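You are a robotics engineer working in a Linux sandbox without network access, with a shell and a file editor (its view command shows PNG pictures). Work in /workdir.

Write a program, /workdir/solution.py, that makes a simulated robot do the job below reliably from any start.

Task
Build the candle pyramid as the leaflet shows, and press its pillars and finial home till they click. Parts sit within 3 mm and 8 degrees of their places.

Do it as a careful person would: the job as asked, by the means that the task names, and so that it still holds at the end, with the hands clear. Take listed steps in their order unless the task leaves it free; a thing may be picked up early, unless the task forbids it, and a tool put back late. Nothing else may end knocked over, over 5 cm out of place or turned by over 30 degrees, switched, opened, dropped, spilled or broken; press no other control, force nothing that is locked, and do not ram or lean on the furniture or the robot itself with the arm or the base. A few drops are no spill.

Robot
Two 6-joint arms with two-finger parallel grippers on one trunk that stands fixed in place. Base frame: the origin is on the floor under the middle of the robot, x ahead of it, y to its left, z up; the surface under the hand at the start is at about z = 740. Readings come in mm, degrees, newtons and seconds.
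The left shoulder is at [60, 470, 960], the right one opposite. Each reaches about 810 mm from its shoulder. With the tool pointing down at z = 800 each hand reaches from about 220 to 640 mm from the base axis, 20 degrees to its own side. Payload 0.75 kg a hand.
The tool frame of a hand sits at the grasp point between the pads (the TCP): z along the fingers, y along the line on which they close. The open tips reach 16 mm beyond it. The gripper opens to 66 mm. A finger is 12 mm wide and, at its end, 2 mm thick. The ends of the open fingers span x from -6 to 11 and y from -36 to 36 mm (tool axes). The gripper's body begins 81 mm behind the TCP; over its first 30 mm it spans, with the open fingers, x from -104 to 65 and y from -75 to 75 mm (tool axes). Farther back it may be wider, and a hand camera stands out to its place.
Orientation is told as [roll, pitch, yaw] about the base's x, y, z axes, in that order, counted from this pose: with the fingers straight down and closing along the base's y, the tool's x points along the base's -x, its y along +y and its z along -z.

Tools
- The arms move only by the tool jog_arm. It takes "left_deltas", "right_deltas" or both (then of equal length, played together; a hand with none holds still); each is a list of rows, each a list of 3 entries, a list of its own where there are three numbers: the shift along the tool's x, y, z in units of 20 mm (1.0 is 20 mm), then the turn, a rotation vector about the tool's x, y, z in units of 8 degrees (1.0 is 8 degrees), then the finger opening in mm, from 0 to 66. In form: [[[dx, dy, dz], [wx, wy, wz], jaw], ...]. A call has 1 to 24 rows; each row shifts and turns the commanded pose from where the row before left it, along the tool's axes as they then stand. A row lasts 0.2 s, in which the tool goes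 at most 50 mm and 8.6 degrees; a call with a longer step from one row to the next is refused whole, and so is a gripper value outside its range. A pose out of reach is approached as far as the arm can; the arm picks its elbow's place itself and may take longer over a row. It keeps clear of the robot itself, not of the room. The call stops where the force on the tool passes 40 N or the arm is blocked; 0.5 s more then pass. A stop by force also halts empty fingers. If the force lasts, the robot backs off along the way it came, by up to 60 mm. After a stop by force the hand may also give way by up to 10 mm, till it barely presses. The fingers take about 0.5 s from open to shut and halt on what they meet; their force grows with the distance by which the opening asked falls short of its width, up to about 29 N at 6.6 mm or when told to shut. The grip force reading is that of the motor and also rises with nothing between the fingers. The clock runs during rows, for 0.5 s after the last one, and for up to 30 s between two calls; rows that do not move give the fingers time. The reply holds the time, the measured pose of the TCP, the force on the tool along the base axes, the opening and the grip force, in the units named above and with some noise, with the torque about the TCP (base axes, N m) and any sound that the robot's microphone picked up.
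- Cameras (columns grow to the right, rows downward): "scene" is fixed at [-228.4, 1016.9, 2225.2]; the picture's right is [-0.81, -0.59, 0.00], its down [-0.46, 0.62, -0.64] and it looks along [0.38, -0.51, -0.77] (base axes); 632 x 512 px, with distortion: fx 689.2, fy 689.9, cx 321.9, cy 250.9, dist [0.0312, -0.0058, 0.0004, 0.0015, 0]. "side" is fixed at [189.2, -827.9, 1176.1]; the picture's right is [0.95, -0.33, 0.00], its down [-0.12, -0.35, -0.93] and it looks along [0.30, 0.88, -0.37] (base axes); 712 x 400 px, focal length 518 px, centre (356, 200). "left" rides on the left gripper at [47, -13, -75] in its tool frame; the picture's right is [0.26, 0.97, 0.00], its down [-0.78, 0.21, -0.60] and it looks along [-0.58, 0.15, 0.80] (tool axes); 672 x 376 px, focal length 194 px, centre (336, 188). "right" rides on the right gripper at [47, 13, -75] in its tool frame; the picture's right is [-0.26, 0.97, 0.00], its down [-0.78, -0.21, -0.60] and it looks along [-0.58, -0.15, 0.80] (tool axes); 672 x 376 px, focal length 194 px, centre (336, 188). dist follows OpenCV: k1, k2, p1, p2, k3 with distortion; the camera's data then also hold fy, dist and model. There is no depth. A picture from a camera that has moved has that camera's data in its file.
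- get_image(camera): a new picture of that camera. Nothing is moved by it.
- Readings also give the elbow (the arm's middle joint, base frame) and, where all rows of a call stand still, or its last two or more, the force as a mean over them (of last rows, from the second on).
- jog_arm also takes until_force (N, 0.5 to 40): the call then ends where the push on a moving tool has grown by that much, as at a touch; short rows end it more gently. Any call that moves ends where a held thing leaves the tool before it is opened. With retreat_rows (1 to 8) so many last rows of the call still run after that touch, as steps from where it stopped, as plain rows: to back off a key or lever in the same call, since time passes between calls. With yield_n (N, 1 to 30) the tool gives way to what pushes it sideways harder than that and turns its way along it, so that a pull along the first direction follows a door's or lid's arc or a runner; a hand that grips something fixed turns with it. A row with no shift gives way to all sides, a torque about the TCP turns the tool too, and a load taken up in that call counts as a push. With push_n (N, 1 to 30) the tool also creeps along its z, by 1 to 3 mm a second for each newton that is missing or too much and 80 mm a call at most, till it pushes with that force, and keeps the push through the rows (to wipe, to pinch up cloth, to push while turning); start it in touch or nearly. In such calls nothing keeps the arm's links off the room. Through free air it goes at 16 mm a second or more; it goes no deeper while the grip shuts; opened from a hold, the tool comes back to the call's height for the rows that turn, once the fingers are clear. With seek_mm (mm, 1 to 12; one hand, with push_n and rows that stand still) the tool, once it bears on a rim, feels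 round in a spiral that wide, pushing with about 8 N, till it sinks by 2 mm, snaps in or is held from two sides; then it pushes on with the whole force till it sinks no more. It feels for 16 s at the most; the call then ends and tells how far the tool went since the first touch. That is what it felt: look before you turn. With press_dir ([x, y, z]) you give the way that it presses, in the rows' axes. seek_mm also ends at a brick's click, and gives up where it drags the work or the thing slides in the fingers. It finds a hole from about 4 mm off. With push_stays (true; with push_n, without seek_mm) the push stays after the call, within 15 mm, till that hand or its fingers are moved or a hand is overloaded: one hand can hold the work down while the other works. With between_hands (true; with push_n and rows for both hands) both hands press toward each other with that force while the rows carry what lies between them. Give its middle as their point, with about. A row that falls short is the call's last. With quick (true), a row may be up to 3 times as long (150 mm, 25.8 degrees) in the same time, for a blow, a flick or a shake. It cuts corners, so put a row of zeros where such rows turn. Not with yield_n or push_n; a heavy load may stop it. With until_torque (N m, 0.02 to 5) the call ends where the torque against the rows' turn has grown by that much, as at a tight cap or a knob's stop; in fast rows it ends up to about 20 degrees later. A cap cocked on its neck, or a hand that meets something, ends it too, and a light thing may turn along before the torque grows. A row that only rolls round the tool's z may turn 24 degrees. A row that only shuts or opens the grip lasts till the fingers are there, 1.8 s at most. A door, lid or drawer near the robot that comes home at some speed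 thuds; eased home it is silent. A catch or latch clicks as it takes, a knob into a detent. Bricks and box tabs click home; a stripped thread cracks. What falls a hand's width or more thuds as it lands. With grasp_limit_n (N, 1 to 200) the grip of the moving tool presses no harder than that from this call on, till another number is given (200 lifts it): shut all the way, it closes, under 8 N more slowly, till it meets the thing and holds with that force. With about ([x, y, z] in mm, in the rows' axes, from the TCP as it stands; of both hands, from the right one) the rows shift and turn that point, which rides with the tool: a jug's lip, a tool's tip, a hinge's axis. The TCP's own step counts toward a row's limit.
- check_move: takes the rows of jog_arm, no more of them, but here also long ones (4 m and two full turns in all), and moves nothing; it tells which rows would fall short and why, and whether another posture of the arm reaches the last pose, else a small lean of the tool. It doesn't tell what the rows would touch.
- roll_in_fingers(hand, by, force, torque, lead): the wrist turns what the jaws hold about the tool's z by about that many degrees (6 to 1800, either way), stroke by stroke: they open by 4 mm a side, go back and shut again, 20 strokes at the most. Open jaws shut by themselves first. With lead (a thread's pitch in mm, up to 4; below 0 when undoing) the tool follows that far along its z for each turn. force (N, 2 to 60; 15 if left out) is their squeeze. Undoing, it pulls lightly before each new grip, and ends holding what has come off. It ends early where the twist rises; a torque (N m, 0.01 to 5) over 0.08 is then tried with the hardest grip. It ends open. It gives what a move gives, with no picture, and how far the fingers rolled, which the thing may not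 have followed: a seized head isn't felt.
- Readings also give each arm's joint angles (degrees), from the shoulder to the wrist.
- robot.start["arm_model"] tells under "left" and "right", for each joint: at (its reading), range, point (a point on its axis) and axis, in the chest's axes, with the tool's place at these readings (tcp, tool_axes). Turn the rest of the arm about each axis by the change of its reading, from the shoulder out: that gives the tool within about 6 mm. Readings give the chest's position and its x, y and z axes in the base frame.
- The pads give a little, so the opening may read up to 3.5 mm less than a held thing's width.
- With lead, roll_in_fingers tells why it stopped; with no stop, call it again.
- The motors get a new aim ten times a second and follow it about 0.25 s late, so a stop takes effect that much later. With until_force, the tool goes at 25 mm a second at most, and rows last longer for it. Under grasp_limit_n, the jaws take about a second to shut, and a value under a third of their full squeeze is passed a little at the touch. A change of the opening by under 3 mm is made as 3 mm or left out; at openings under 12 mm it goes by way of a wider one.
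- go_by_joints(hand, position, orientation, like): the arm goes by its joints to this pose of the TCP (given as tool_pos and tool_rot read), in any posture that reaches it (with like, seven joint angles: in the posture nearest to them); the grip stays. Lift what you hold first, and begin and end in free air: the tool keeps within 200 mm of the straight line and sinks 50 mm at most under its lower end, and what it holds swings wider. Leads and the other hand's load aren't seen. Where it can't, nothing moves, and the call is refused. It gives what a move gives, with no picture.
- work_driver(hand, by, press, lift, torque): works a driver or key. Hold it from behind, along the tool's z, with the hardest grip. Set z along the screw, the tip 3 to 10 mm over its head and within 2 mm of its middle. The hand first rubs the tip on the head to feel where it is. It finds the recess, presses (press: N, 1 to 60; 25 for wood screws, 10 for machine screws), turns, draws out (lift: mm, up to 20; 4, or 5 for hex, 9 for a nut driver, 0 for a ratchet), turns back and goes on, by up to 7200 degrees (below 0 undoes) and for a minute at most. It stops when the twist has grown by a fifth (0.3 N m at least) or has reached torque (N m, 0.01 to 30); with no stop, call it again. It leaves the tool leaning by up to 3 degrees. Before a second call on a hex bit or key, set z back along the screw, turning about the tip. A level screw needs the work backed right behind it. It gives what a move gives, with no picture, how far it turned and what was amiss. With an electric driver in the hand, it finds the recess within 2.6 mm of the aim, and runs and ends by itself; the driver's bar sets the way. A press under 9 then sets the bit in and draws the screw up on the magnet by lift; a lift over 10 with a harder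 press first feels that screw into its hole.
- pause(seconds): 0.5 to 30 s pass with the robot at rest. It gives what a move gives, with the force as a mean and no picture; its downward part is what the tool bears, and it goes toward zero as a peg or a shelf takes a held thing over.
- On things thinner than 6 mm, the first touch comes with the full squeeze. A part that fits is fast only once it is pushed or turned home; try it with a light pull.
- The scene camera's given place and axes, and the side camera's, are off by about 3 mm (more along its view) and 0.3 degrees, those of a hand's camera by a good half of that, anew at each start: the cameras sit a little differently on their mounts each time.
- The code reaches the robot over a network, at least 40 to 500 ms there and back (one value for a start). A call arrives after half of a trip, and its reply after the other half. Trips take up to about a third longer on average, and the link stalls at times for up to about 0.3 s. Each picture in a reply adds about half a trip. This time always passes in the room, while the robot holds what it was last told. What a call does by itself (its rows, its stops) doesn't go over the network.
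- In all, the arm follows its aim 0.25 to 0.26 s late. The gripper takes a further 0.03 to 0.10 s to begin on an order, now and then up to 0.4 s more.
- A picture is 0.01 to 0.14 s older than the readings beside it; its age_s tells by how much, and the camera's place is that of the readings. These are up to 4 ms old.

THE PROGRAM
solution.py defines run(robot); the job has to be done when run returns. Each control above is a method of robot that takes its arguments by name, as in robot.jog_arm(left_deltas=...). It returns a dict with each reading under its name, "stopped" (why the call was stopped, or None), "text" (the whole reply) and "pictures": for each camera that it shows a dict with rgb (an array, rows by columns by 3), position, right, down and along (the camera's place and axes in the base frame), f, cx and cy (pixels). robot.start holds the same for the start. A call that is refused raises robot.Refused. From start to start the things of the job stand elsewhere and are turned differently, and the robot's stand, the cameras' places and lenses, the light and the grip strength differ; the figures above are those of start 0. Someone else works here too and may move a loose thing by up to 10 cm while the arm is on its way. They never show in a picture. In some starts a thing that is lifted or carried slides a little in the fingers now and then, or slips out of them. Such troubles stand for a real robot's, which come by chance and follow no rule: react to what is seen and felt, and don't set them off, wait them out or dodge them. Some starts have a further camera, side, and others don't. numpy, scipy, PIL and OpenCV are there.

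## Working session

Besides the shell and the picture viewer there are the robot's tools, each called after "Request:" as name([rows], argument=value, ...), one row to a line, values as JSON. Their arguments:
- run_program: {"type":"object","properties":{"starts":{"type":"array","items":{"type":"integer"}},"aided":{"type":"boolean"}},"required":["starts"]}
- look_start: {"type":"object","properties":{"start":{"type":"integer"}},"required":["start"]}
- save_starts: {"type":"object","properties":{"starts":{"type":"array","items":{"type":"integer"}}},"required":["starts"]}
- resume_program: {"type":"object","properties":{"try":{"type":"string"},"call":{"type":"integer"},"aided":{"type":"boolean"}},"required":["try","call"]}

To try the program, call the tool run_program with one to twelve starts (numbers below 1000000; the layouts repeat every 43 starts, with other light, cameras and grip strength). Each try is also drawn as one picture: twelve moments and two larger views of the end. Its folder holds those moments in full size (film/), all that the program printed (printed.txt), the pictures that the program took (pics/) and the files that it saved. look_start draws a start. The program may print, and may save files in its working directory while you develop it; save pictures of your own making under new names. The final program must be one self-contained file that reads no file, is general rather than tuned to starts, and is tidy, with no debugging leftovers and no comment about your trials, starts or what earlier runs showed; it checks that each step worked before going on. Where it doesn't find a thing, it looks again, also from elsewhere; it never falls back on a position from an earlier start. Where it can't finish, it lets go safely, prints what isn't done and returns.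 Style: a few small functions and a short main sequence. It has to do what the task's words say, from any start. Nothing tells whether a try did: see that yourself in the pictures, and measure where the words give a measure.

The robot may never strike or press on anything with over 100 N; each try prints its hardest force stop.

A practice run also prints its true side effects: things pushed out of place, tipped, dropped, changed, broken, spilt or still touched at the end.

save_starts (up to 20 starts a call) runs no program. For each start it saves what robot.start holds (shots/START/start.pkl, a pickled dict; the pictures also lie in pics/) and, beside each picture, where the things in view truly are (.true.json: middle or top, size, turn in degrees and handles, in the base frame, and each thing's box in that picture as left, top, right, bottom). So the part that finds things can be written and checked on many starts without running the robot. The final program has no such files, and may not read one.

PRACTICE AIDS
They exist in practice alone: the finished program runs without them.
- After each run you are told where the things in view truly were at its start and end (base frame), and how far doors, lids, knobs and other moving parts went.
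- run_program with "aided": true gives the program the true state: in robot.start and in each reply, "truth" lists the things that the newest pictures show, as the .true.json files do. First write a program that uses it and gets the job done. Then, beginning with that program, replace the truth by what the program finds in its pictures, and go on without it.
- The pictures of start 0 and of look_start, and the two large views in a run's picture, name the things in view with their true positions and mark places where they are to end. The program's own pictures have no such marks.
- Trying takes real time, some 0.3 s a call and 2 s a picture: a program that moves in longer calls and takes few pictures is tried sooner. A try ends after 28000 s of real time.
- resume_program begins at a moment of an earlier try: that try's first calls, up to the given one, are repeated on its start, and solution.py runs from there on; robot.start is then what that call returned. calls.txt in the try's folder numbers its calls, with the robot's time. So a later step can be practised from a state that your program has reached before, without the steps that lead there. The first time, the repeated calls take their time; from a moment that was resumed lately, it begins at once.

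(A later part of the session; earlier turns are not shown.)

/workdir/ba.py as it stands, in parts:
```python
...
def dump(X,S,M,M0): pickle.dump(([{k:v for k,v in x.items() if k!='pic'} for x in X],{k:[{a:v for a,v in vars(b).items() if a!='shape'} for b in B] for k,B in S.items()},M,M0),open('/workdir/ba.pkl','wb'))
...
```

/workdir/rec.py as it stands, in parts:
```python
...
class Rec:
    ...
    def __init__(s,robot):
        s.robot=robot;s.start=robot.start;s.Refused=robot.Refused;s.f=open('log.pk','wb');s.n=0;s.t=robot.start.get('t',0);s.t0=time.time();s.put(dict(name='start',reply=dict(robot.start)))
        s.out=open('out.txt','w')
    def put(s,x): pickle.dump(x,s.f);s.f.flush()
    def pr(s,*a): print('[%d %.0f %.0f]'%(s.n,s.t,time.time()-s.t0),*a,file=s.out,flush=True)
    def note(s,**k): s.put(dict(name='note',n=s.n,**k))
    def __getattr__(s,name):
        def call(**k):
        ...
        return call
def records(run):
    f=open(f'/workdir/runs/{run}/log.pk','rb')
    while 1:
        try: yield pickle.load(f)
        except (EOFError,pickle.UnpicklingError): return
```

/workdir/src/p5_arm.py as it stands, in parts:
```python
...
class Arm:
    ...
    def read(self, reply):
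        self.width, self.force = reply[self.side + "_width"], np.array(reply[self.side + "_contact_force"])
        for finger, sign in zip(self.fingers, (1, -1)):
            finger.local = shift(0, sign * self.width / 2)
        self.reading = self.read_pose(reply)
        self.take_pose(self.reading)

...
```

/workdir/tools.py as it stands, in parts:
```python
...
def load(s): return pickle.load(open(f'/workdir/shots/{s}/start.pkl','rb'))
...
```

```bash
cd /workdir; cat src/p6_fit.py
```

```text
# ---------------------------------------------------------------- fitting the model to pictures

def normal_equations(J, miss, trust, sigma, body, depth):
    """Information on a body's step from its edges, capped by what its shape's errors allow."""
    weight = trust / np.maximum(sigma, 0.9) ** 2
    H, g = (J.T * weight) @ J, (J.T * weight) @ miss
    error = 0.08 + 0.0006 * depth + 0.001 * body.shape.radius
    cap = np.linalg.inv(np.eye(6) + H * np.repeat([error, math.degrees(error / body.shape.radius)], 3) ** 2)
    return cap @ H, cap @ g


def usable_edges(view, bodies, wanted):
    """The wanted bodies' edges; of the fingers only the ends, whose shape is known well."""
    edges = Edges(view, bodies, [bodies.index(body) for body in wanted])
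    for body in wanted:
        if body.kind.endswith("finger"):
            edges.keep((edges.body != bodies.index(body)) | (apply(inverse(body.T), edges.points)[:, 2] > -22))
    return edges


def refine(belief, view, camera, bodies, wanted):
    """Correct all estimated poses till the wanted bodies' edges match the view."""
    total, H = np.zeros(len(belief.P)), 0 * belief.P
    for shrink in (1.0, 0.45, 0.2, 0.09, 0.04):
        view.T = camera.T
        edges = usable_edges(view, bodies, wanted)
        sigma, groups = np.zeros(len(edges.uv)), []
        for i in np.unique(edges.body):
            body, rows = bodies[i], edges.body == i
            G = belief.sensitivity(body, body.middle) - belief.sensitivity(camera, body.middle)
            J = edges.jacobian(view, body.middle)[rows]
            sigma[rows] = np.clip(1.3 * shrink * np.sqrt((J @ (G @ belief.P @ G.T) * J).sum(1).mean()), 0.8, 16)
            groups.append((body, rows, G, J, edges.depth[rows].mean()))
        if not groups:
            return
        offset, strength = edges.evidence(view, np.maximum(sigma / 3, 1))
        step = np.zeros(len(total))
        for narrow in (1.0, 0.8, 0.65, 0.5):
            H, g = 0 * belief.P, 0 * total
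            for body, rows, G, J, depth in groups:
                width = np.maximum(narrow * sigma[rows], 0.7)
                miss, trust = soft_match(offset[rows], strength[rows], J @ (G @ step), width)
                A, b = normal_equations(J, miss, trust, width, body, depth)
                H, g = H + G.T @ A @ G, g + G.T @ b
            step += np.linalg.solve(np.eye(len(g)) + belief.P @ H, belief.P @ g - total - step)
        belief.correct(step)
        total += step
        if sigma.max() < 1.2 and shrink < 1:
            break
    P = np.linalg.solve(np.eye(len(H)) + belief.P @ H, belief.P)
    belief.P, view.T = (P + P.T) / 2, camera.T


def matches(view, bodies, wanted, sigma=0.8):
    """For each wanted body: how many edge points should be visible, and the share that the view bears out."""
    edges = usable_edges(view, bodies, wanted)
    if not len(edges.uv):
        return {body: (0, 0.0) for body in wanted}
    trust = soft_match(*edges.evidence(view), np.zeros(len(edges.uv)), sigma)[1]
    rows = {body: edges.body == bodies.index(body) for body in wanted}
    return {body: (own.sum(), trust[own].sum() / max(own.sum(), 1)) for body, own in rows.items()}


def fit_alone(body, views, others, sigmas=(3.0, 1.6, 0.9)):
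    """Fit one body to several views whose poses are taken as true; returns the share of edges borne out."""
    prior = np.diag(1 / np.array([3, 3, 1.5, 5, 5, 7]) ** 2)
    for sigma in sigmas:
        edges = [(Edges(view, [body] + others + view.hand, [0]), view) for view in views]
        parts = [(*e.evidence(view), e.jacobian(view, body.middle)) for e, view in edges if len(e.uv)]
        if not parts:
            return 0.0
        offset, strength, J = (np.concatenate(column) for column in zip(*parts))
        step = np.zeros(6)
        for width in np.geomspace(sigma, max(sigma / 2, 0.7), 5):
            miss, trust = soft_match(offset, strength, J @ step, width)
            step += np.linalg.solve((J.T * trust) @ J + prior, (J.T * trust) @ miss - prior @ step)
        body.local = nudged(body.local @ shift(*body.shape.middle), step) @ shift(*-body.shape.middle)
    return trust.sum() / (len(trust) + 10)


# ---------------------------------------------------------------- searching the table

SUPPORTS = {"left board": 8.0, "right board": 8.0, "base": DISC}
CELL, LEVEL = 4.0, 7.0
SEARCH_AREA = (200, 740, -660, 640)
RESTS = {
    "base": [UP], "left board": [UP], "right board": [UP], "leaflet": [UP],
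    "turntable": [UP, (0.38, 0, 0.92)], "hub": [UP, (0.25, 0, 0.97)], "yoke": [UP],
    "fir": [UP, (1, 0, -0.14)], "toadstool": [UP, (1, 0, 0.21)], "snowman": [UP, (1, 0, -0.1)],
    "finial": [UP, (1, 0, 0)], "candle": [UP, (1, 0, 0)], "pillar": [(1, 0, 0)], "spindle": [(1, 0, 0.09)],
    "vane": [(0.16, 0.99, 0), (0, 0.83, -0.55), (0.16, -0.99, 0.02), (0, -0.83, 0.55)],
}
PERIODS = {"base": 180, "turntable": 120, "hub": 60}
TWINS = {"vane": shift(0, 0, 19) @ turn("x", 180), "finial": shift(0, 0, 44) @ turn("x", 180),
         "candle": shift(0, 0, 67) @ turn("x", 180), "pillar": shift(0, 0, 127) @ turn("x", 180)}
GOOD_FIT = 0.45
SQUARED = ("left board", "right board", "leaflet")


def floor_heights(bodies, xy):
    """The height of the table, a board or the base's disc at these places."""
    heights = np.full(len(xy), TABLE_Z)
    for body in bodies:
        if body.kind in SUPPORTS:
            T, (normals, offsets) = body.T, body.shape.planes[0]
            over = ((xy - T[:2, 3]) @ T[:2, :2] @ normals[2:, :2].T < offsets[2:]).all(1)
            heights[over] = TABLE_Z + SUPPORTS[body.kind]
    return heights


def resting_poses(kind, step=10):
    """The poses in which a thing may rest on the plane z = 0, with its middle over the origin."""
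    shape, poses = SHAPES[kind], []
    for up in RESTS[kind]:
        T = pose(np.zeros(3), Rotation.align_vectors([UP], [up])[0].as_matrix())
        T = shift(*-apply(T, shape.middle)[:2], -apply(T, shape.vertices)[:, 2].min()) @ T
        upright = np.array_equal(up, UP)
        yaws = range(-15, 16, 3) if kind in SQUARED else [0] if upright and kind != "yoke" else range(0, 360, step)
        poses += [turn("z", yaw) @ T for yaw in yaws]
    return poses


class Sweep:
    """For a grid of points over the table: how clearly the views show each colour there, unexplained."""

    def __init__(self, views, bodies, area=SEARCH_AREA, levels=9):
        self.xy = np.moveaxis(np.mgrid[area[0]:area[1]:CELL, area[2]:area[3]:CELL], 0, -1)
        self.size = self.xy.shape[:2]
        self.allowed = np.ones(self.size, bool)
        self.floor = floor_heights(bodies, self.xy.reshape(-1, 2))
        ground = np.c_[self.xy.reshape(-1, 2), self.floor].astype(np.float32)
        self.news, weights = np.zeros((levels, len(ground), BLACK + 1), np.float32), np.full((levels, len(ground)), 0.3)
        for view in views:
            fit, painted = COLOUR_FIT[view.code.ravel()], view.paint(bodies).reshape(-1, 1)
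            expected = np.maximum(np.take_along_axis(fit, painted, 1), (painted == WOOD) * fit[:, BLADE:BLADE + 1])
            news, free = fit - expected, (view.paint(view.hand).ravel() == TABLE) & (painted[:, 0] <= WOOD)
            news[:, TABLE] = expected[:, 0]
            for level in range(levels):
                points = apply(inverse(view.T), ground + UP * LEVEL * (level + 0.5))
                uv = view.pixels(points)
                seen = np.flatnonzero(view.inside(uv) & (points[:, 2] > 20))
                pixel = np.round(uv[seen]).astype(int) @ [1, view.size[0]]
                weight = free[pixel] * np.minimum(300 ** 2 / (points[seen] ** 2).sum(1), 1.5)
                self.news[level, seen] += news[pixel] * weight[:, None].astype(np.float32)
                weights[level, seen] += weight
        self.news /= weights[..., None]

    def erase(self, body):
        """Take the evidence around a body as explained."""
        cells = np.round((apply(body.T, body.shape.skin(CELL)[0])[:, :2] - self.xy[0, 0]) / CELL).astype(int)
        taken = np.zeros(self.size, np.uint8)
        taken[tuple(np.clip(cells, 0, np.array(self.size) - 1).T)] = 1
        self.news[:, cv2.dilate(taken, np.ones((3, 3))).ravel() > 0, TABLE + 1:] = 0

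    def locate(self, kind, views, others):
        """The thing of this kind that the views bear out, or None. Each round tries the next likeliest spots."""
        shape, tried = SHAPES[kind], []
        for count in (4, 8, 6, 6, 6, 6, 6):
            guesses = [T for T in self.guesses(kind, count) if not any(alike(kind, T, other) for other in tried)]
            tried += guesses
            body, score = best_fit(kind, guesses, views, others)
            if score > 0.3 and kind in TWINS:
                body, score = better_twin(body, score, views, others)
            if score > (0.3 if kind in SUPPORTS else GOOD_FIT):
                self.erase(body)
                return body
            for T in tried if count > 4 else ():
                self.allowed &= np.linalg.norm(self.xy - apply(T, shape.middle)[:2], axis=-1) > 12 + shape.radius / 4
        return None

    def table_outline(self):
        """The convex outline of the area in which the views show the table and the known bodies."""
        known = cv2.blur(self.news[0, :, TABLE].reshape(self.size), (5, 5)) > 0.55
        _, labels, stats, _ = cv2.connectedComponentsWithStats(known.astype(np.uint8))
        return cv2.convexHull(self.xy[labels == 1 + stats[1:, cv2.CC_STAT_AREA].argmax()].astype(np.float32))[:, 0]

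    def guesses(self, kind, count):
        """The best few resting poses of a thing, with its middle over an allowed cell."""
        shape = SHAPES[kind]
        points, colours = shape.skin(shape.radius / 9)
        used, colours = np.unique(colours, return_inverse=True)
        news = self.news[..., used].reshape(len(self.news), *self.size, -1)
        width = int(min(np.median(np.ptp(shape.vertices, axis=0)), 60) / CELL) | 1
        around = np.array([cv2.blur(np.maximum(level, 0), (2 * width + 1,) * 2) for level in news])
        news = news - 0.6 * around.reshape(news.shape)
        news[:, [0, -1]] = news[:, :, [0, -1]] = 0
        news = news.reshape(len(news), -1, len(used))
        window = (int(shape.radius / CELL) | 1,) * 2
        main = cv2.blur(news[..., np.bincount(colours).argmax()].max(0).reshape(self.size), window) * self.allowed
        cells = np.argsort((0.6 * cv2.dilate(main, np.ones(window)) - main - 10 * self.allowed).ravel())[:1500]
        found = []
        for T in resting_poses(kind):
            at = apply(T, points)
            pick = np.flatnonzero(at[:, 2] < LEVEL * len(news))
            pick = pick[::len(pick) // 90 + 1]
            spots = np.stack(np.divmod(cells, self.size[1]), -1)[:, None] + np.round(at[pick, :2] / CELL).astype(int)
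            index = np.clip(spots, 0, np.array(self.size) - 1) @ [self.size[1], 1]
            score = news[(at[pick, 2] / LEVEL).astype(int), index, colours[pick]].mean(1)
            found += [(score[k], cells[k], T) for k in np.argsort(-score)[:count * 4]]
        best = []
        for _, cell, T in sorted(found, key=lambda guess: -guess[0])[:300]:
            T = shift(*self.xy.reshape(-1, 2)[cell], self.floor[cell]) @ T
            if len(best) < count and not any(alike(kind, T, other) for other in best):
                best.append(T)
        return best


def depth_inside(outline, xy):
    """How far points lie inside a convex outline."""
    inward = unit(np.roll(outline, -1, 0) - outline)[:, ::-1] * [-1, 1]
    return (xy @ inward.T - (inward * outline).sum(1)).min(-1)


def alike(kind, A, B):
    """Whether two poses of a thing are so close that a fit would bring them together."""
    shape = SHAPES[kind]
    apart = np.linalg.norm(apply(A, shape.middle) - apply(B, shape.middle))
    axes = (0, 2) if kind == "vane" else (2,)
    return apart < 8 + shape.radius / 4 and all(angle_between(A[:3, k], B[:3, k]) < 28 for k in axes)


def best_views(views, point, count):
    """The views that show a point best."""
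    def worth(view):
        around = view.project(point + 12 * np.vstack([np.eye(3), -np.eye(3)]))
        free = view.inside(around, 4) & (view.cast(around, view.hand)[1] < 0)
        return free.mean() / np.linalg.norm(point - view.T[:3, 3]) * (apply(inverse(view.T), point)[2] > 0)
    ranked = sorted(((worth(view), k) for k, view in enumerate(views)), reverse=True)
    return [views[k] for value, k in ranked[:count] if value > 0.3 * ranked[0][0]]


def colour_share(body, views, others, rival=None):
    """The share of a body's visible surface (outside a rival) that has its colour, which no other body accounts for."""
    points = apply(body.T, body.shape.skin(body.shape.radius / (25 if rival else 10))[0])
    if rival:
        points = points[rival.shape.gaps(apply(inverse(rival.T), points)) > 2.5]
    total, count = 0.0, 5
    for view in views:
        uv = view.project(points)
        uv = uv[view.inside(uv)]
        _, owner, colour, _ = view.cast(uv, [body] + others + view.hand)
        uv, colour = uv[owner == 0], colour[owner == 0]
        total += (view.agreement(uv, colour) - 0.7 * view.agreement(uv, view.cast(uv, others)[2])).sum()
        count += len(uv)
    return total / count


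def best_yaw(body, views):
    """The turn about its own axis at which a body's cups, sockets or slots show best."""
    points, colours = body.shape.skin(2.5)
    detail = colours != np.bincount(colours).argmax()

    def shown(yaw):
        at = apply(body.T @ turn("z", yaw), points[detail])
        return sum(view.agreement(view.project(at), colours[detail]).sum() for view in views)
    return max(range(-PERIODS[body.kind] // 2, PERIODS[body.kind] // 2, 3), key=shown)


def best_fit(kind, guesses, views, others):
    """Fit each guessed pose to the views; returns the best body and its score."""
    best = (None, -1.0)
    for T in guesses:
        body = Body(kind, T)
        chosen = best_views(views, body.middle, 4)
        score = fit_alone(body, chosen, others)
        if kind in PERIODS:
            body.local = body.local @ turn("z", best_yaw(body, chosen))
            score = fit_alone(body, chosen, others)
        score = math.sqrt(score * max(colour_share(body, chosen, others), 0))
        if kind not in SQUARED and apply(body.T, body.shape.vertices)[:, 2].min() < TABLE_Z - 8:
            score = 0.0
        best = max(best, (body, score), key=lambda fit: fit[1])
    return best


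def better_twin(body, score, views, others, margin=0.0):
    """A fitted body and its score, or the same the other way round where the views favour that."""
    twin, twin_score = best_fit(body.kind, [body.T @ TWINS[body.kind]], views, others)
    chosen = best_views(views, body.middle, 4)
    gain = twin_score - score + colour_share(twin, chosen, others, body) - colour_share(body, chosen, others, twin)
    log("  twin", body.kind, round(score, 2), round(twin_score, 2), round(gain, 2))  #dev
    return (twin, twin_score) if gain > margin else (body, score)
```

```bash
cd /workdir/runs; ls; ls 015_start260 | head -70 | tr '\n' ' '; ls 015_start260/pics | wc -l; ls 015_start260/pics | head; ls 015_start260/film; du -sh 015_start260; cat /tmp/lg; cat /tmp/sh.py; cat /tmp/ed.py
```

```text
004_start0
005_start0
006_start0
006_start43
006_start86
007_start0
007_start129
007_start172
007_start215
007_start43
007_start86
008_start0
008_start13
008_start24
008_start3
008_start33
008_start8
009_start0
009_start1
009_start11
009_start18
009_start2
009_start21
009_start22
009_start35
009_start37
009_start4
009_start5
009_start7
010_start1
010_start11
010_start18
010_start21
010_start4
010_start5
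010_start7
011_start0
011_start129
011_start43
011_start86
012_start10
012_start12
012_start15
012_start19
012_start26
012_start29
012_start3
012_start6
013_start13
013_start14
013_start16
013_start17
013_start20
013_start23
013_start24
013_start25
013_start27
013_start28
013_start8
013_start9
014_start2
014_start30
014_start31
014_start32
014_start33
014_start34
014_start36
014_start38
014_start39
014_start40
014_start41
014_start42
015_start259
015_start260
015_start266
015_start269
015_start271
015_start272
015_start276
015_start278
015_start285
015_start289
015_start293
015_start295
calls.txt ck107.pkl ck127.pkl ck147.pkl ck170.pkl ck194.pkl ck218.pkl ck242.pkl ck25.pkl ck254.pkl ck276.pkl ck289.pkl ck308.pkl ck349.pkl ck373.pkl ck389.pkl ck40.pkl ck404.pkl ck419.pkl ck434.pkl ck449.pkl ck464.pkl ck479.pkl ck494.pkl ck496.pkl ck507.pkl ck514.pkl ck536.pkl ck544.pkl ck552.pkl ck64.pkl ck87.pkl film.png out.txt printed.txt solution.py 0
38M	015_start260
#!/bin/bash
# lg run start from to [extra filter]
awk -v a=$3 -v b=$4 '{n=substr($1,2)+0; if(n>=a&&n<=b) print}' /workdir/runs/$1_start$2/out.txt | grep -v "None stops so far: [0-9]*$${5:+\\|$5}" | sed 's/^\[\([0-9]*\) [0-9]* [0-9]*\]/\1/;s/  */ /g;s/\[ /[/g;s/ \]/]/g;s/\(0\.[0-9][0-9]\)[0-9]*/\1/g' | cut -c1-${W:-170}
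import sys;sys.path.insert(0,'/workdir')
from vt import *
from rec import records
import pickle,time,lib
@functools.cache
def looks(run):
    out={};pic=None
    for r in records(run):
        if r['name']=='get_image': pic=list(r['reply']['pictures'].values())[0]
        if r['name']=='note' and r['what']=='look':
            v=View(pic,r['gain']);v.T=r['T'];v.note=r;v.bodies=[Body(k,T) for k,T,_,_ in r['bodies']];v.sc=[s for _,_,s,_ in r['bodies']];out[r['n']]=v
    return out
def draw(v,k=2,box=None,gamma=.7,label=''):
    want=[i for i,s in enumerate(v.sc) if s is not None];E=Edges(v,v.bodies,want)
    tr=soft_match(*E.evidence(v),np.zeros(len(E.uv)),.8)[1]
    im=overlay(v,E,k,box,np.clip(tr*1.5,0,1),gamma);cv2.putText(im,label,(5,20),0,.7,(0,255,255),2);return im
def show(items,k=1.6,box=(40,376,100,572),n=2,name='a'):
    cv2.imwrite(f'/workdir/v/{name}.png',grid([draw(looks(run)[c],k,box,label=f'{run[-7:]} {c}') for run,c in items],n))
if __name__=='__main__':
    run=sys.argv[1];show([(f'{run}_start{s}',c) for s,c in eval(sys.argv[2])],*eval(sys.argv[3]) if len(sys.argv)>3 else ())
def sub(p,*pairs):
    p='/workdir/src/'+p;s=open(p).read()
    for a,b in pairs:
        assert s.count(a)==1,(p,a,s.count(a))
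        s=s.replace(a,b)
    open(p,'w').write(s)
def between(p,a,b,new):
    p='/workdir/src/'+p;s=open(p).read();i=s.index(a);j=s.index(b,i) if b else len(s)
    open(p,'w').write(s[:i]+new+s[j:])ls: cannot access '015_start260/pics': No such file or directory
ls: cannot access '015_start260/pics': No such file or directory
ls: cannot access '015_start260/film': No such file or directory
```

```bash
cd /workdir; python3 - <<'E'
s=open('rec.py').read()
s=s.replace("s.f=open('log.pk','wb');","s.part=0;s.f=open('log00.pk','wb');")
s=s.replace("    def put(s,x): pickle.dump(x,s.f);s.f.flush()\n","""    def put(s,x):
        if s.f.tell()>15e6: s.f.close();s.part+=1;s.f=open('log%02d.pk'%s.part,'wb')
        pickle.dump(x,s.f);s.f.flush()
""")
i=s.index('def records')
s=s[:i]+'''def records(run):
    import glob
    for name in sorted(glob.glob(f'/workdir/runs/{run}/log*.pk')):
        f=open(name,'rb')
        while 1:
            try: yield pickle.load(f)
            except (EOFError,pickle.UnpicklingError): break
'''
open('rec.py','w').write(s)
E
cd runs; for s in 259 260 266 269 271 272 276 278 285 289 293 295; do echo "== $s"; grep "TROUBLE\|GIVING" 015_start$s/out.txt | sed 's/^\[\([0-9]*\) [0-9]* [0-9]*\]/\1/;s/TROUBLE //' | cut -c1-70 | tr '\n' ';'; echo; done
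```

```text
== 259
34 the base stopped in row 7 (right hand): the arm was blocked; the co;235 candle 2 it doesn't go in;236 candle 2 there is no place to put it down;237 candle 2 there is no place to put it down;238 candle 2 there is no place to put it down;239 candle 2 there is no place to put it down;240 candle 2 there is no place to put it down;241 candle 2 there is no place to put it down;242 candle 2 there is no place to put it down;243 GIVING UP candle 2;389 yoke 1 it doesn't go in;390 yoke 1 there is no place to put it down;391 yoke 1 there is no place to put it down;392 yoke 1 there is no place to put it down;393 yoke 1 there is no place to put it down;394 yoke 1 there is no place to put it down;395 yoke 1 there is no place to put it down;395 yoke 1 there is no place to put it down;
== 260
494 GIVING UP vane 1;506 finial 1 it has shifted in the fingers;542 the click of finial 1 stopped in row 1 (left hand): the held thing;550 the click of finial 1 stopped in row 2 (left hand): the held thing;558 the click of finial 1 stopped in row 1 (left hand): the held thing;
== 266
445 vane 3 out of reach;446 vane 3 there is no place to put it down;447 vane 3 there is no place to put it down;448 vane 3 there is no place to put it down;449 vane 3 there is no place to put it down;450 vane 3 there is no place to put it down;451 vane 3 there is no place to put it down;452 vane 3 there is no place to put it down;453 GIVING UP vane 3;467 finial 1 it has shifted in the fingers;468 finial 1 there is no place to put it down;469 finial 1 there is no place to put it down;470 finial 1 there is no place to put it down;471 finial 1 there is no place to put it down;472 finial 1 there is no place to put it down;473 finial 1 there is no place to put it down;474 finial 1 there is no place to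 put it down;
== 269
104 toadstool 1 the grip missed;404 hub 1 the spindle isn't where it was;411 hub 1 the spindle isn't where it was;437 vane 1 there is no place to put it down;438 vane 1 there is no place to put it down;439 vane 1 there is no place to put it down;440 vane 1 there is no place to put it down;441 vane 1 there is no place to put it down;442 vane 1 there is no place to put it down;443 vane 1 there is no place to put it down;444 vane 1 there is no place to put it down;445 GIVING UP vane 1;453 finial 1 out of reach;455 finial 1 no grip would do;478 finial 1 it has shifted in the fingers;481 finial 1 stopped in row 1 (left hand): the force on the tool passe;489 finial 1 no grip would do;560 the click of finial 1 it isn't where it was;568 the click of finial 1 stopped in row 2 (left hand): the held thing;570 the click of finial 1 no grip would do;
== 271
220 candle 1 it doesn't go in;221 candle 1 there is no place to put it down;222 candle 1 there is no place to put it down;223 candle 1 there is no place to put it down;224 candle 1 there is no place to put it down;225 candle 1 there is no place to put it down;226 candle 1 there is no place to put it down;227 candle 1 there is no place to put it down;228 GIVING UP candle 1;376 hub 1 it isn't where it was;573 vane 6 out of reach;574 vane 6 there is no place to put it down;575 vane 6 there is no place to put it down;576 vane 6 there is no place to put it down;577 vane 6 there is no place to put it down;577 vane 6 there is no place to put it down;577 vane 6 there is no place to put it down;577 GIVING UP vane 6;582 finial 1 it isn't where it was;586 finial 1 it isn't where it was;590 finial 1 it isn't where it was;594 finial 1 it isn't where it was;598 finial 1 it isn't where it was;602 finial 1 it isn't where it was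;606 finial 1 it isn't where it was;610 finial 1 it isn't where it was;
== 272
44 turntable 1 it isn't where it was;282 pillar 1 it didn't stay in its place;311 pillar 1 it didn't stay in its place;
== 276
487 vane 2 there is no place to put it down;488 vane 2 there is no place to put it down;489 vane 2 there is no place to put it down;490 vane 2 there is no place to put it down;491 GIVING UP vane 2;510 finial 1 no grip would do;548 the click of finial 1 it didn't click;560 the click of finial 1 stopped in row 4 (right hand): the force on ;
== 278
443 vane 1 it didn't stay in its place;455 vane 1 the grip missed;582 vane 5 its stand came along;597 vane 5 its stand came along;695 GIVING UP vane 5;699 finial 1 it lies the other way round;712 finial 1 it has shifted in the fingers;717 finial 1 stopped in row 5 (left hand): the force on the tool passe;718 finial 1 there is no place to put it down;719 finial 1 there is no place to put it down;720 finial 1 there is no place to put it down;721 finial 1 there is no place to put it down;722 finial 1 there is no place to put it down;
== 285
506 GIVING UP vane 1;518 finial 1 it has shifted in the fingers;556 the click of finial 1 stopped in row 2 (right hand): the held thin;570 the click of finial 1 stopped in row 4 (right hand): the force on ;579 the click of finial 1 stopped in row 1 (right hand): the held thin;
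== 289
491 vane 1 the grip missed;582 vane 3 out of reach;582 vane 3 there is no place to put it down;582 vane 3 there is no place to put it down;582 vane 3 there is no place to put it down;582 vane 3 there is no place to put it down;582 vane 3 there is no place to put it down;582 vane 3 there is no place to put it down;582 vane 3 there is no place to put it down;582 GIVING UP vane 3;599 finial 1 it has shifted in the fingers;610 finial 1 it lies the other way round;622 finial 1 it hides the hub;655 finial 1 it hides the hub;
== 293
237 candle 3 it doesn't go in;238 candle 3 there is no place to put it down;239 candle 3 there is no place to put it down;240 candle 3 there is no place to put it down;241 candle 3 there is no place to put it down;242 candle 3 there is no place to put it down;243 candle 3 there is no place to put it down;244 candle 3 there is no place to put it down;245 GIVING UP candle 3;468 vane 3 the grip missed;480 vane 3 it slipped out of the fingers;503 vane 3 it didn't stay where it was put;584 GIVING UP vane 3;600 finial 1 it has shifted in the fingers;614 finial 1 stopped in row 3 (left hand): the force on the tool passe;651 the click of finial 1 stopped in row 2 (left hand): the force on t;
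== 295
35 the base stopped in row 8 (left hand): the force on the tool passed;43 the base it didn't stay where it was put;47 the base it isn't where it was;552 GIVING UP vane 1;556 finial 1 it isn't where it was;560 finial 1 it isn't where it was;564 finial 1 it isn't where it was;568 finial 1 it isn't where it was;572 finial 1 it isn't where it was;576 finial 1 it isn't where it was;580 finial 1 it isn't where it was;584 finial 1 it isn't where it was;
```

View /workdir/runs/015_start271/film.png

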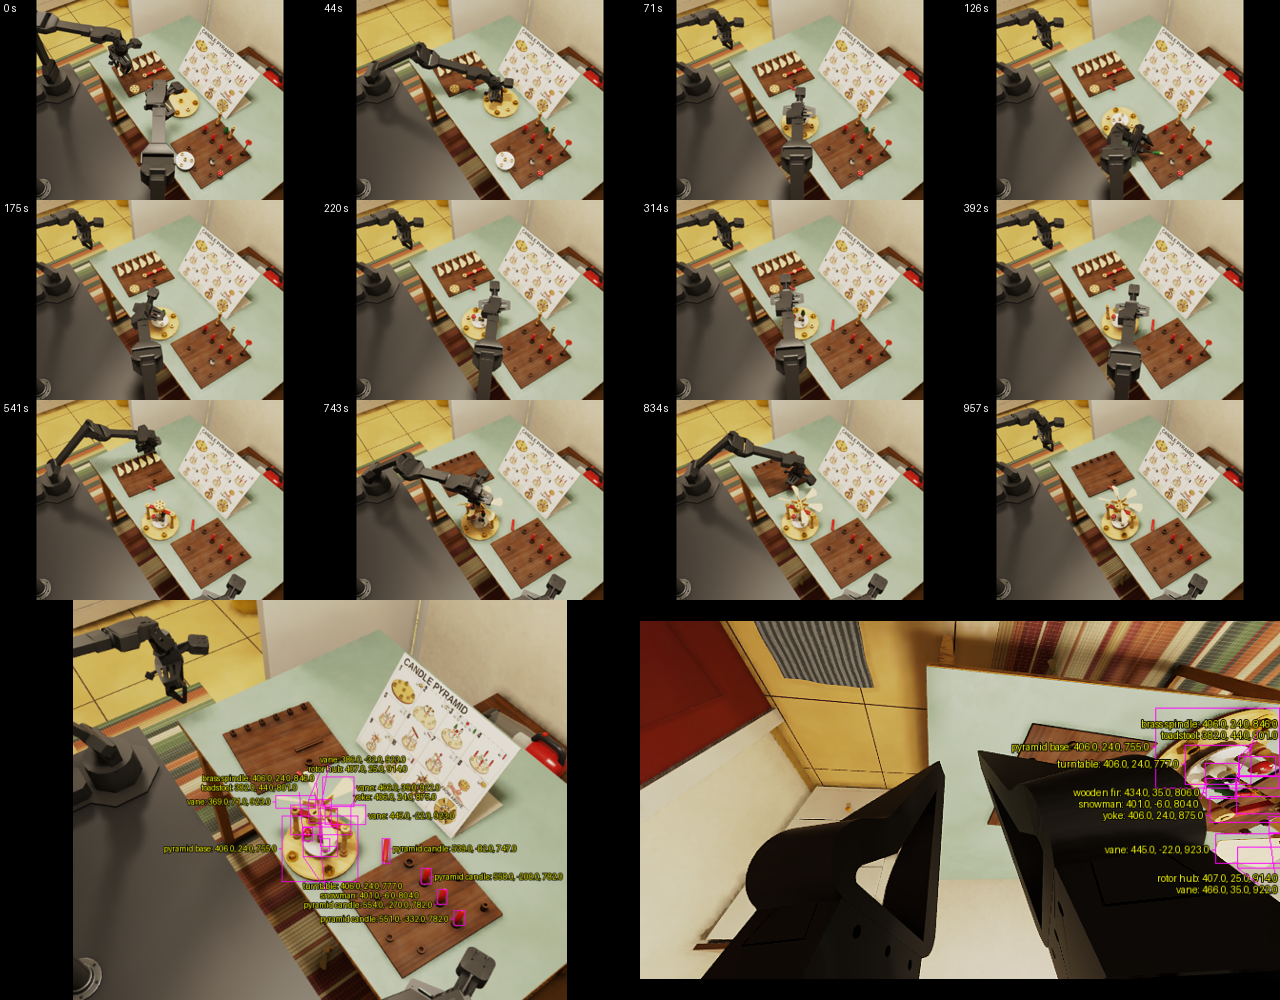

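```bash
cd /workdir; W=150 /tmp/lg 015 271 140 221 "doubted" | head -150
```

```text
140 near snowman (129, 0.53) [0.5 7.02 -14.37 0.23 0.09 0.09]
141 close [-0.84 0.37 0.39 -0.11 -0.16 -0.06]
142 width 20.4 22
144 held (116, 0.51) [-0.78 -0.16 0.32 0.45 0.8 -0.23] 20.4 None
144 carry 0 [53. 42. 79. 3. 38. -10.]
146 held (114, 0.53) [-0.13 -0.05 0.04 0.07 -0.35 0.11] 20.4 (269, 0.60)
147 at [0. 0. 7.] [-0.29 -1.24 -1.02 -0.31 0.12 -0.02] [-0.4 1.1 1.9]
148 held (112, 0.50) [-0.09 -0.03 0.12 0.05 0.15 0.08] 20.4 (253, 0.56)
149 at [0. 0. 3.5] [0.07 -0.29 -2.27 -0. 0.02 0.24] [0.3 0.4 1.6]
150 held (112, 0.50) [0.02 -0.01 0.01 0.03 0.09 0.06] 20.4 (237, 0.52)
151 at [0. 0. 3.] [0.81 -1.95 -0.79 -0.13 -0.22 -0.34] [3.9 4. -2.]
152 at [0. 0. 2.6] [-0.96 -0.21 -0.38 0.09 0.17 0.14] [-3.7 -3.5 1.2]
153 at [0. 0. 2.6] [-0.7 0.16 -0.9 0.01 0.22 0.14] [-2.6 -3.5 0.4]
154 at [0. 0. -4.] [0.03 -1.89 -0.73 -0.3 -0.11 -0.34] [-0.6 0.4 2.8]
155 at [0. 0. -11.5] [1.27 -0.51 1.1 0.09 0.17 -0.27] [-3.3 -3.9 2.7]
158 left (93, 0.57) True
158 SITS snowman [-0.25 0.13 -0.63 0.48]
158 STEP candle 1
158 PLAN candle right 0.27 [0. -0. 52.] [0.44 0.15 -0.88] [36. 45. 75. -18. 36. 35.]
160 near candle (64, 0.69) [15.42 5.39 -30.99 -0.06 0.2 0.2]
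162 near candle (73, 0.56) [7.92 2.23 -14.92 -0.14 -0. 0.39]
163 close [0.69 -0.43 -0. 0.03 -0.11 0.13]
164 width 12.5 13.8
166 held (76, 0.53) [-0.83 0.04 -0.36 -0.25 -2.24 0.13] 12.5 None
166 carry 3 [48. 54. 54. 2. 47. -6.]
168 held (77, 0.56) [-0.28 -0.12 0.45 0.02 0.26 -0.09] 12.5 (328, 0.41)
169 at [0. 0. 7.] [0.4 0.61 -1.42 -0.05 -0.07 0.1] [0.5 0.4 1.2]
170 doubted ('right board', 141, 0.13)
170 held (78, 0.60) [-0.19 -0.08 0.38 -0.07 0.42 -0.06] 12.5 (332, 0.43)
171 at [0. 0. 3.5] [-0.55 -0.06 -0.57 -0.17 0.35 -0.09] [6.1 7.1 -1.4]
172 doubted ('right board', 147, 0.13)
172 held (78, 0.58) [-0.21 -0.09 0.32 0.01 0.3 -0.06] 12.5 (326, 0.37)
173 at [0. 0. -4.] [1.2 1.02 3.62 0.13 -0.38 -0.02] [3.6 3.2 5.6]
173 BLOCKED candle (0, 0) -0.4
174 at [0. 0. 7.] [0.9 -0.26 0.63 0.16 -0.19 0.07] [0. 0.8 -2.7]
175 doubted ('right board', 142, 0.1)
175 held (80, 0.56) [0.28 -0.09 -0. 0.1 1.46 -0.13] 12.5 (329, 0.39)
176 at [0. 0. 3.5] [-1.09 -0.67 -0.26 -0.4 0.07 -0.35] [6.2 6.8 -1.1]
177 doubted ('right board', 152, 0.13)
177 held (81, 0.59) [-0.02 -0.04 0.09 -0.02 0.56 -0.05] 12.5 (330, 0.36)
178 at [0. 0. 3.] [-0.7 -0.57 -0.79 -0.15 0.18 -0.17] [5.9 6.4 -1.9]
179 at [0. 0. 2.6] [1.09 1.45 0.59 0.39 -0.27 -0.19] [3.4 4.8 -0.6]
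180 at [0. 0. 2.6] [0.07 0.4 0.87 0.13 0.03 0.06] [-2.5 -2.4 -1.3]
181 at [0. 0. -4.] [0.97 0.73 3.54 0.4 -0.44 0.14] [-0.3 0.5 4.5]
181 BLOCKED candle (0, 0) -0.5
182 at [0.7 0.71 7.] [0.93 0.3 0.48 -0.3 -0.21 0.25] [1.3 1.1 -3.8]
183 doubted ('right board', 143, 0.09)
183 held (81, 0.57) [-0.07 -0.05 0.13 0.03 0.37 -0.08] 12.5 (329, 0.36)
184 at [0.7 0.71 3.5] [-0.07 0.05 0.24 -0.05 -0.24 0.1] [5. 5.8 -1.4]
185 doubted ('right board', 149, 0.06)
185 held (81, 0.60) [-0.12 -0.04 0.16 -0. 0.21 -0.09] 12.5 (328, 0.34)
186 at [0.7 0.71 3.] [-0.47 -0.27 -1.97 -0.04 -0.02 -0.01] [3.5 2.4 -0.6]
187 at [0.7 0.71 -4.] [0.36 1.18 3.2 0.32 -0.22 -0.08] [-4.3 -5.9 5.1]
187 BLOCKED candle (1, 0) -0.8
188 at [-0.71 -0.71 7.] [0.5 0.48 -0.21 -0.02 -0.18 0.04] [4.6 5.2 -2.8]
189 doubted ('right board', 148, 0.05)
189 held (82, 0.62) [-0.06 -0.02 0.13 -0.05 0.26 -0.06] 12.5 (329, 0.36)
190 at [-0.71 -0.71 3.5] [1.51 0.67 0.29 0.13 -0.16 -0.22] [0. 0.7 1.7]
191 doubted ('right board', 149, 0.04)
191 held (81, 0.62) [-0.09 -0.01 0.12 -0.06 0.09 -0.03] 12.5 (326, 0.40)
192 at [-0.71 -0.71 3.] [0. 0.27 0.13 0.08 -0.04 0.13] [5. 5.2 -1.9]
193 at [-0.71 -0.71 -4.] [0.54 -0.79 2.95 0.03 -0.11 -0.41] [-3. -3.1 4.]
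193 BLOCKED candle (-1, 0) -1.0
194 at [-0.7 0.71 7.] [-0.44 -0.2 1.5 0.09 0.26 -0.] [0.3 0.2 -2.8]
195 doubted ('right board', 147, 0.04)
195 held (81, 0.62) [-0.06 -0.03 0.1 0.02 0.21 -0.04] 12.5 (326, 0.38)
196 at [-0.7 0.71 3.5] [0.9 -0.38 0.85 -0.13 -0.14 -0.2] [1. -0.5 1.5]
197 doubted ('right board', 150, 0.04)
197 held (82, 0.62) [-0.08 -0.02 0.1 0. 0.15 -0.01] 12.5 (332, 0.37)
198 at [-0.7 0.71 3.] [-0.04 -0.38 -0.21 -0.15 0.12 -0.2] [2.2 3.4 -0.8]
199 at [-0.7 0.71 -4.] [0.46 0.2 2.89 0.16 -0.16 -0.32] [-1.1 -1.3 3.2]
199 BLOCKED candle (0, 1) -1.1
200 at [0.71 -0.71 7.] [-0.14 1.45 0.31 0.06 0.02 -0.25] [2.1 1.8 -3.]
201 doubted ('right board', 148, 0.03)
201 held (82, 0.60) [-0.04 -0.01 0.07 -0.02 0.17 -0.] 12.5 (330, 0.39)
202 at [0.71 -0.71 3.5] [-0.84 -0.26 -0.15 0.09 0.01 -0.19] [0.1 -1.6 1.9]
203 doubted ('toadstool', 38, 0.19) ('right board', 149, 0.03)
203 held (82, 0.63) [-0.08 0.01 0.06 -0.08 -0. -0.01] 12.5 (327, 0.39)
204 at [0.71 -0.71 3.] [0.37 -1.3 0.29 -0.17 0.03 -0.02] [-3.5 -4.6 0.2]
205 at [0.71 -0.71 2.6] [-0. 0.37 1.24 -0.02 -0.1 -0.02] [-1.8 -1.9 0.8]
206 at [0.71 -0.71 -4.] [-0.43 0.2 2.69 0.03 -0.06 0.12] [-3.5 -3.5 4.6]
206 BLOCKED candle (0, -1) -1.3
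207 at [1.41 1.42 7.] [0.02 -0.94 0.21 -0.12 0.05 0.15] [1.3 0.9 -3.2]
208 doubted ('finial', 19, 0.27) ('right board', 145, 0.03)
208 held (82, 0.60) [-0.01 0. 0.04 -0.08 0.19 -0.08] 12.5 (326, 0.41)
209 at [1.41 1.42 3.5] [0.15 -0.6 -0.96 0.12 -0.1 0.01] [-0.2 -1. 1.7]
210 doubted ('right board', 147, 0.04)
210 held (82, 0.61) [-0.03 -0.01 0.05 -0.02 0.12 -0.03] 12.5 (325, 0.36)
211 at [1.41 1.42 3.] [-0.13 -0.33 -1.14 -0.16 0.25 0.16] [-4.4 -5.4 1.1]
212 at [1.41 1.42 -4.] [0.51 0.58 1.97 0.17 -0.15 0.09] [0.1 0.5 2.6]
213 at [1.41 1.42 -8.5] [1.14 1.66 5.04 0.45 -0.27 -0.26] [-1.4 -0.9 4.3]
213 BLOCKED candle (2, 0) -3.5
214 at [-1.41 -1.41 7.] [0.26 -0.36 0.75 -0.13 -0.39 0.3] [5.4 4.7 -2.]
215 doubted ('right board', 146, 0.03)
215 held (82, 0.63) [-0.09 -0.01 0.08 -0.02 -0.05 -0.03] 12.5 (323, 0.41)
216 at [-1.41 -1.41 3.5] [-1.76 0.28 -2.18 0.04 0.55 -0.26] [-3.4 -5.4 1.6]
217 doubted ('right board', 157, 0.04)
217 held (79, 0.63) [-0.14 -0.04 0.08 0.07 -0.26 -0.1] 12.5 (292, 0.35)
218 at [-1.41 -1.41 3.] [0.07 0.41 0.5 -0.21 -0.17 0.44] [0.3 0.2 -2.]
219 at [-1.41 -1.41 -4.] [0.58 0.81 2.51 0.53 0.1 -0.29] [-0.7 -0.9 4.6]
220 at [-1.41 -1.41 -8.5] [1.9 1.57 7.17 0.48 -0.43 -0.24] [-4. -4.6 6.2]
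220 BLOCKED candle (-2, 0) -1.3
220 TROUBLE candle 1 it doesn't go in
221 STEP candle 1
221 TROUBLE candle 1 there is no place to put it down
```

```bash
cd /workdir; W=200 /tmp/lg 015 260 494 560 | head -120
```

```text
494 doubted ('vane', 37, 0.05) ('finial', 133, 0.2) ('spindle', 83, 0.26) ('yoke', 106, 0.09)
494 moved? vane 248.0 0.34 -> 0.69 YES [-0.18 -0.9 -2.23 17.97 -8.37 0.84]
494 left (248, 0.69) True
494 STEP vane 1
494 GIVING UP vane 1
496 STEP finial 1
496 PLAN finial left 3.13 [-0. 0. 19.] [-0.9 -0.01 -0.44] [-8. 56. 61. -12. 86. -16.]
498 near finial (80, 0.44) [-15.23 -2.74 -30.94 0.6 -0.15 0.47]
498 twin finial 0.76 0.4 -1.05
500 near finial (89, 0.39) [-7.61 -1.86 -14.61 0.44 0.05 -0.18]
500 moved? finial 97.0 0.4 -> 0.66 YES [-0.07 0.79 -2.09 -3.55 -9.86 0.35]
501 close [-1.07 -0.41 0.69 0.13 0.04 0.03]
502 width 9.6 10.2
504 held (45, 0.63) [-0.28 0.07 -0.33 -0.38 4.38 1.02] 9.6 None
504 carry 0 [-71. 44. 70. 66. 87. -113.]
506 doubted ('finial', 44, 0.26)
506 moved? finial 50.0 0.26 -> 0.29 [0.55 -0.06 -0.9 0.3 4.03 -0.36]
506 moved? finial 50.0 0.26 -> 0.29 [0.56 -0.07 -0.92 0.21 4.04 -0.4]
506 moved? finial 65.0 0.26 -> 0.19 [-7.02 0.11 -1.54 0.06 16.54 0.12]
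506 moved? finial 44.0 0.26 -> 0.27 [-0.12 0.13 0.31 -0.48 1.33 0.01]
506 moved? finial 71.0 0.26 -> 0.21 [-5.26 -0.63 -5.79 0.4 27.63 -2.37]
506 moved? finial 51.0 0.26 -> 0.23 [-1.8 0.62 3.12 -3.4 -6.31 1.09]
506 moved? finial 71.0 0.26 -> 0.26 [0.79 -0.76 -2.99 17.08 8.11 3.54]
506 moved? finial 43.0 0.26 -> 0.26 [-0.36 0.41 1.09 -17.18 0.87 -6.33]
506 moved? finial 56.0 0.26 -> 0.13 [4.29 -0.24 -0.07 0. -4.81 -0.53]
506 moved? finial 72.0 0.26 -> 0.32 [0.66 -0.28 -2.37 -0.45 7.88 -1.18]
506 moved? finial 45.0 0.26 -> 0.27 [0.41 -0.01 -0.81 -0.41 2.41 -0.01]
506 moved? finial 81.0 0.26 -> 0.16 [-1.7 -0.66 -6.88 0.37 41.48 -1.2]
506 moved? finial 40.0 0.26 -> 0.22 [-15.8 0.8 13.46 -1.24 -56.45 1.95]
506 moved? finial 66.0 0.26 -> 0.33 [0.65 -0.44 -2.65 18.08 8.31 4.03]
506 moved? finial 49.0 0.26 -> 0.25 [-0.22 0.29 0.04 -18.07 -0.82 -5.06]
506 moved? finial 102.0 0.26 -> 0.07 [23.13 -0.01 -7.62 -0.18 7.12 -0.12]
506 moved? finial 134.0 0.26 -> 0.07 [22.26 2.38 -10.6 -1.67 37.6 3.54]
506 moved? finial 90.0 0.26 -> 0.04 [11.11 1.74 8.55 -1.85 -16.49 2.99]
506 moved? finial 132.0 0.26 -> 0.09 [21.92 2.14 -5.58 -3.2 38. 2.61]
506 moved? finial 76.0 0.26 -> 0.08 [-1. 0.61 12.8 -0.99 -46.78 1.18]
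506 moved? finial 82.0 0.26 -> 0.07 [15.4 -5.33 -0.76 21.35 -0.16 -3.31]
506 moved? finial 90.0 0.26 -> 0.06 [18.76 4.36 -3.01 -20.91 4.39 2.92]
506 TROUBLE finial 1 it has shifted in the fingers
507 STEP finial 1
507 carry 14 [-21. 51. 73. -27. 35. -90.]
509 doubted ('left board', 126, 0.11)
509 held (44, 0.51) [-0.09 0.02 0.08 0.02 0.84 -0.12] 9.6 None
514 left (81, 0.50) True
514 STEP finial 1
514 PLAN finial left 2.01 [-0. -0. 32.5] [-0.76 -0.2 -0.62] [-13. 60. 59. -46. 57. -79.]
516 near finial (91, 0.48) [-0.33 -22.93 -27.97 1.05 0.61 0.4]
516 twin finial 0.63 0.37 -0.94
518 near finial (105, 0.45) [1.62 -8.7 -11.14 0.53 0.66 -0.02]
520 close [0.5 0.51 0.4 -0.1 0.04 -0.17]
521 width 14.4 14.8
523 held (95, 0.48) [0.59 0.28 -0.42 -0.55 0.11 0.43] 14.4 None
523 carry 0 [-66. 23. 93. 59. 52. -94.]
525 held (96, 0.67) [0.19 -0.02 -0.22 -0.09 -1.14 0.2] 14.4 (326, 0.57)
526 at [0. 0. 7.] [-0.04 1.56 -1.5 0.36 0.17 0.19] [-0.6 0.9 1.2]
527 held (100, 0.68) [0.16 -0.04 -0.19 -0.02 -0.74 0.08] 14.4 (346, 0.64)
528 at [0. 0. 3.5] [1.13 -0.53 0.4 0.1 -0.18 0.19] [-1.8 3.9 -0.9]
529 held (98, 0.68) [0.2 -0.06 -0.34 -0.15 -0.45 -0.02] 14.4 (348, 0.63)
530 at [0. 0. 3.] [0.87 0.58 -0.81 0.48 0.01 -0.] [2.4 -4. -1.7]
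531 at [0. 0. 2.6] [0.33 0.19 0.25 0. -0.06 -0.14] [2.5 -5.1 -0.2]
532 at [0. 0. -4.] [-0.02 -0.55 -0.04 -0.19 0.12 -0.09] [0.4 -0.7 1.5]
533 at [0. 0. -11.5] [1.19 -1.58 4.6 -0.13 -0.52 -0.47] [-1. 0.6 5.9]
536 left (93, 0.66) True
536 SITS finial [-0.35 0.29 2.19 0.02]
536 STEP the click of finial 1
536 PRESS finial left 0.61 [-0.15 0.09 -0.98] [-50. 30. 63. -1. 75. -1.]
538 near finial (62, 0.62) [4.52 -4.81 -35.15 -0.09 1.03 -0.68]
540 near finial (70, 0.65) [1.47 -1.66 -15.11 -0.11 0.16 -0.19]
541 close [-0.15 0.07 -0.73 0.17 0.02 0.01]
542 >> stopped in row 1 (left hand): the held thing left the tool; the commanded pose is now the measured one heard: snap stopped in row 1 (left hand): the held thing left the tool; the commanded pose
542 TROUBLE the click of finial 1 stopped in row 1 (left hand): the held thing left the tool; the commanded pose is now the measured one
544 astray [-0.01 0.66 0.71 0. -0.17 -0.03]
544 STEP the click of finial 1
544 PRESS finial left 0.61 [-0.15 0.09 -0.98] [-50. 31. 62. -2. 76. 3.]
546 near finial (62, 0.59) [2.97 -6.1 -35.01 0.09 -0.29 0.15]
548 near finial (73, 0.63) [1.04 -1.84 -16.66 0.21 0.13 0.15]
549 close [0.78 -0.52 0.56 -0.07 0.17 0.35]
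550 >> stopped in row 2 (left hand): the held thing left the tool; the commanded pose is now the measured one stopped in row 2 (left hand): the held thing left the tool; the commanded pose is now the 
550 TROUBLE the click of finial 1 stopped in row 2 (left hand): the held thing left the tool; the commanded pose is now the measured one
552 astray [0.04 0.24 0.92 -0.1 -0.36 0.15]
552 STEP the click of finial 1
552 PRESS finial left 0.61 [-0.16 0.07 -0.98] [-50. 30. 62. -0. 75. -7.]
554 near finial (65, 0.59) [6.44 -5.04 -30.5 -0.58 -0.71 0.54]
556 near finial (71, 0.64) [1.95 -1.71 -16.2 0.11 0.06 -0.18]
557 close [-0.13 0.61 0.85 -0.05 -0.03 0.16]
558 >> stopped in row 1 (left hand): the held thing left the tool; the commanded pose is now the measured one stopped in row 1 (left hand): the held thing left the tool; the commanded pose is now the 
558 TROUBLE the click of finial 1 stopped in row 1 (left hand): the held thing left the tool; the commanded pose is now the measured one
560 astray [0.12 0.78 0.48 -0.12 0.04 0.27]
```

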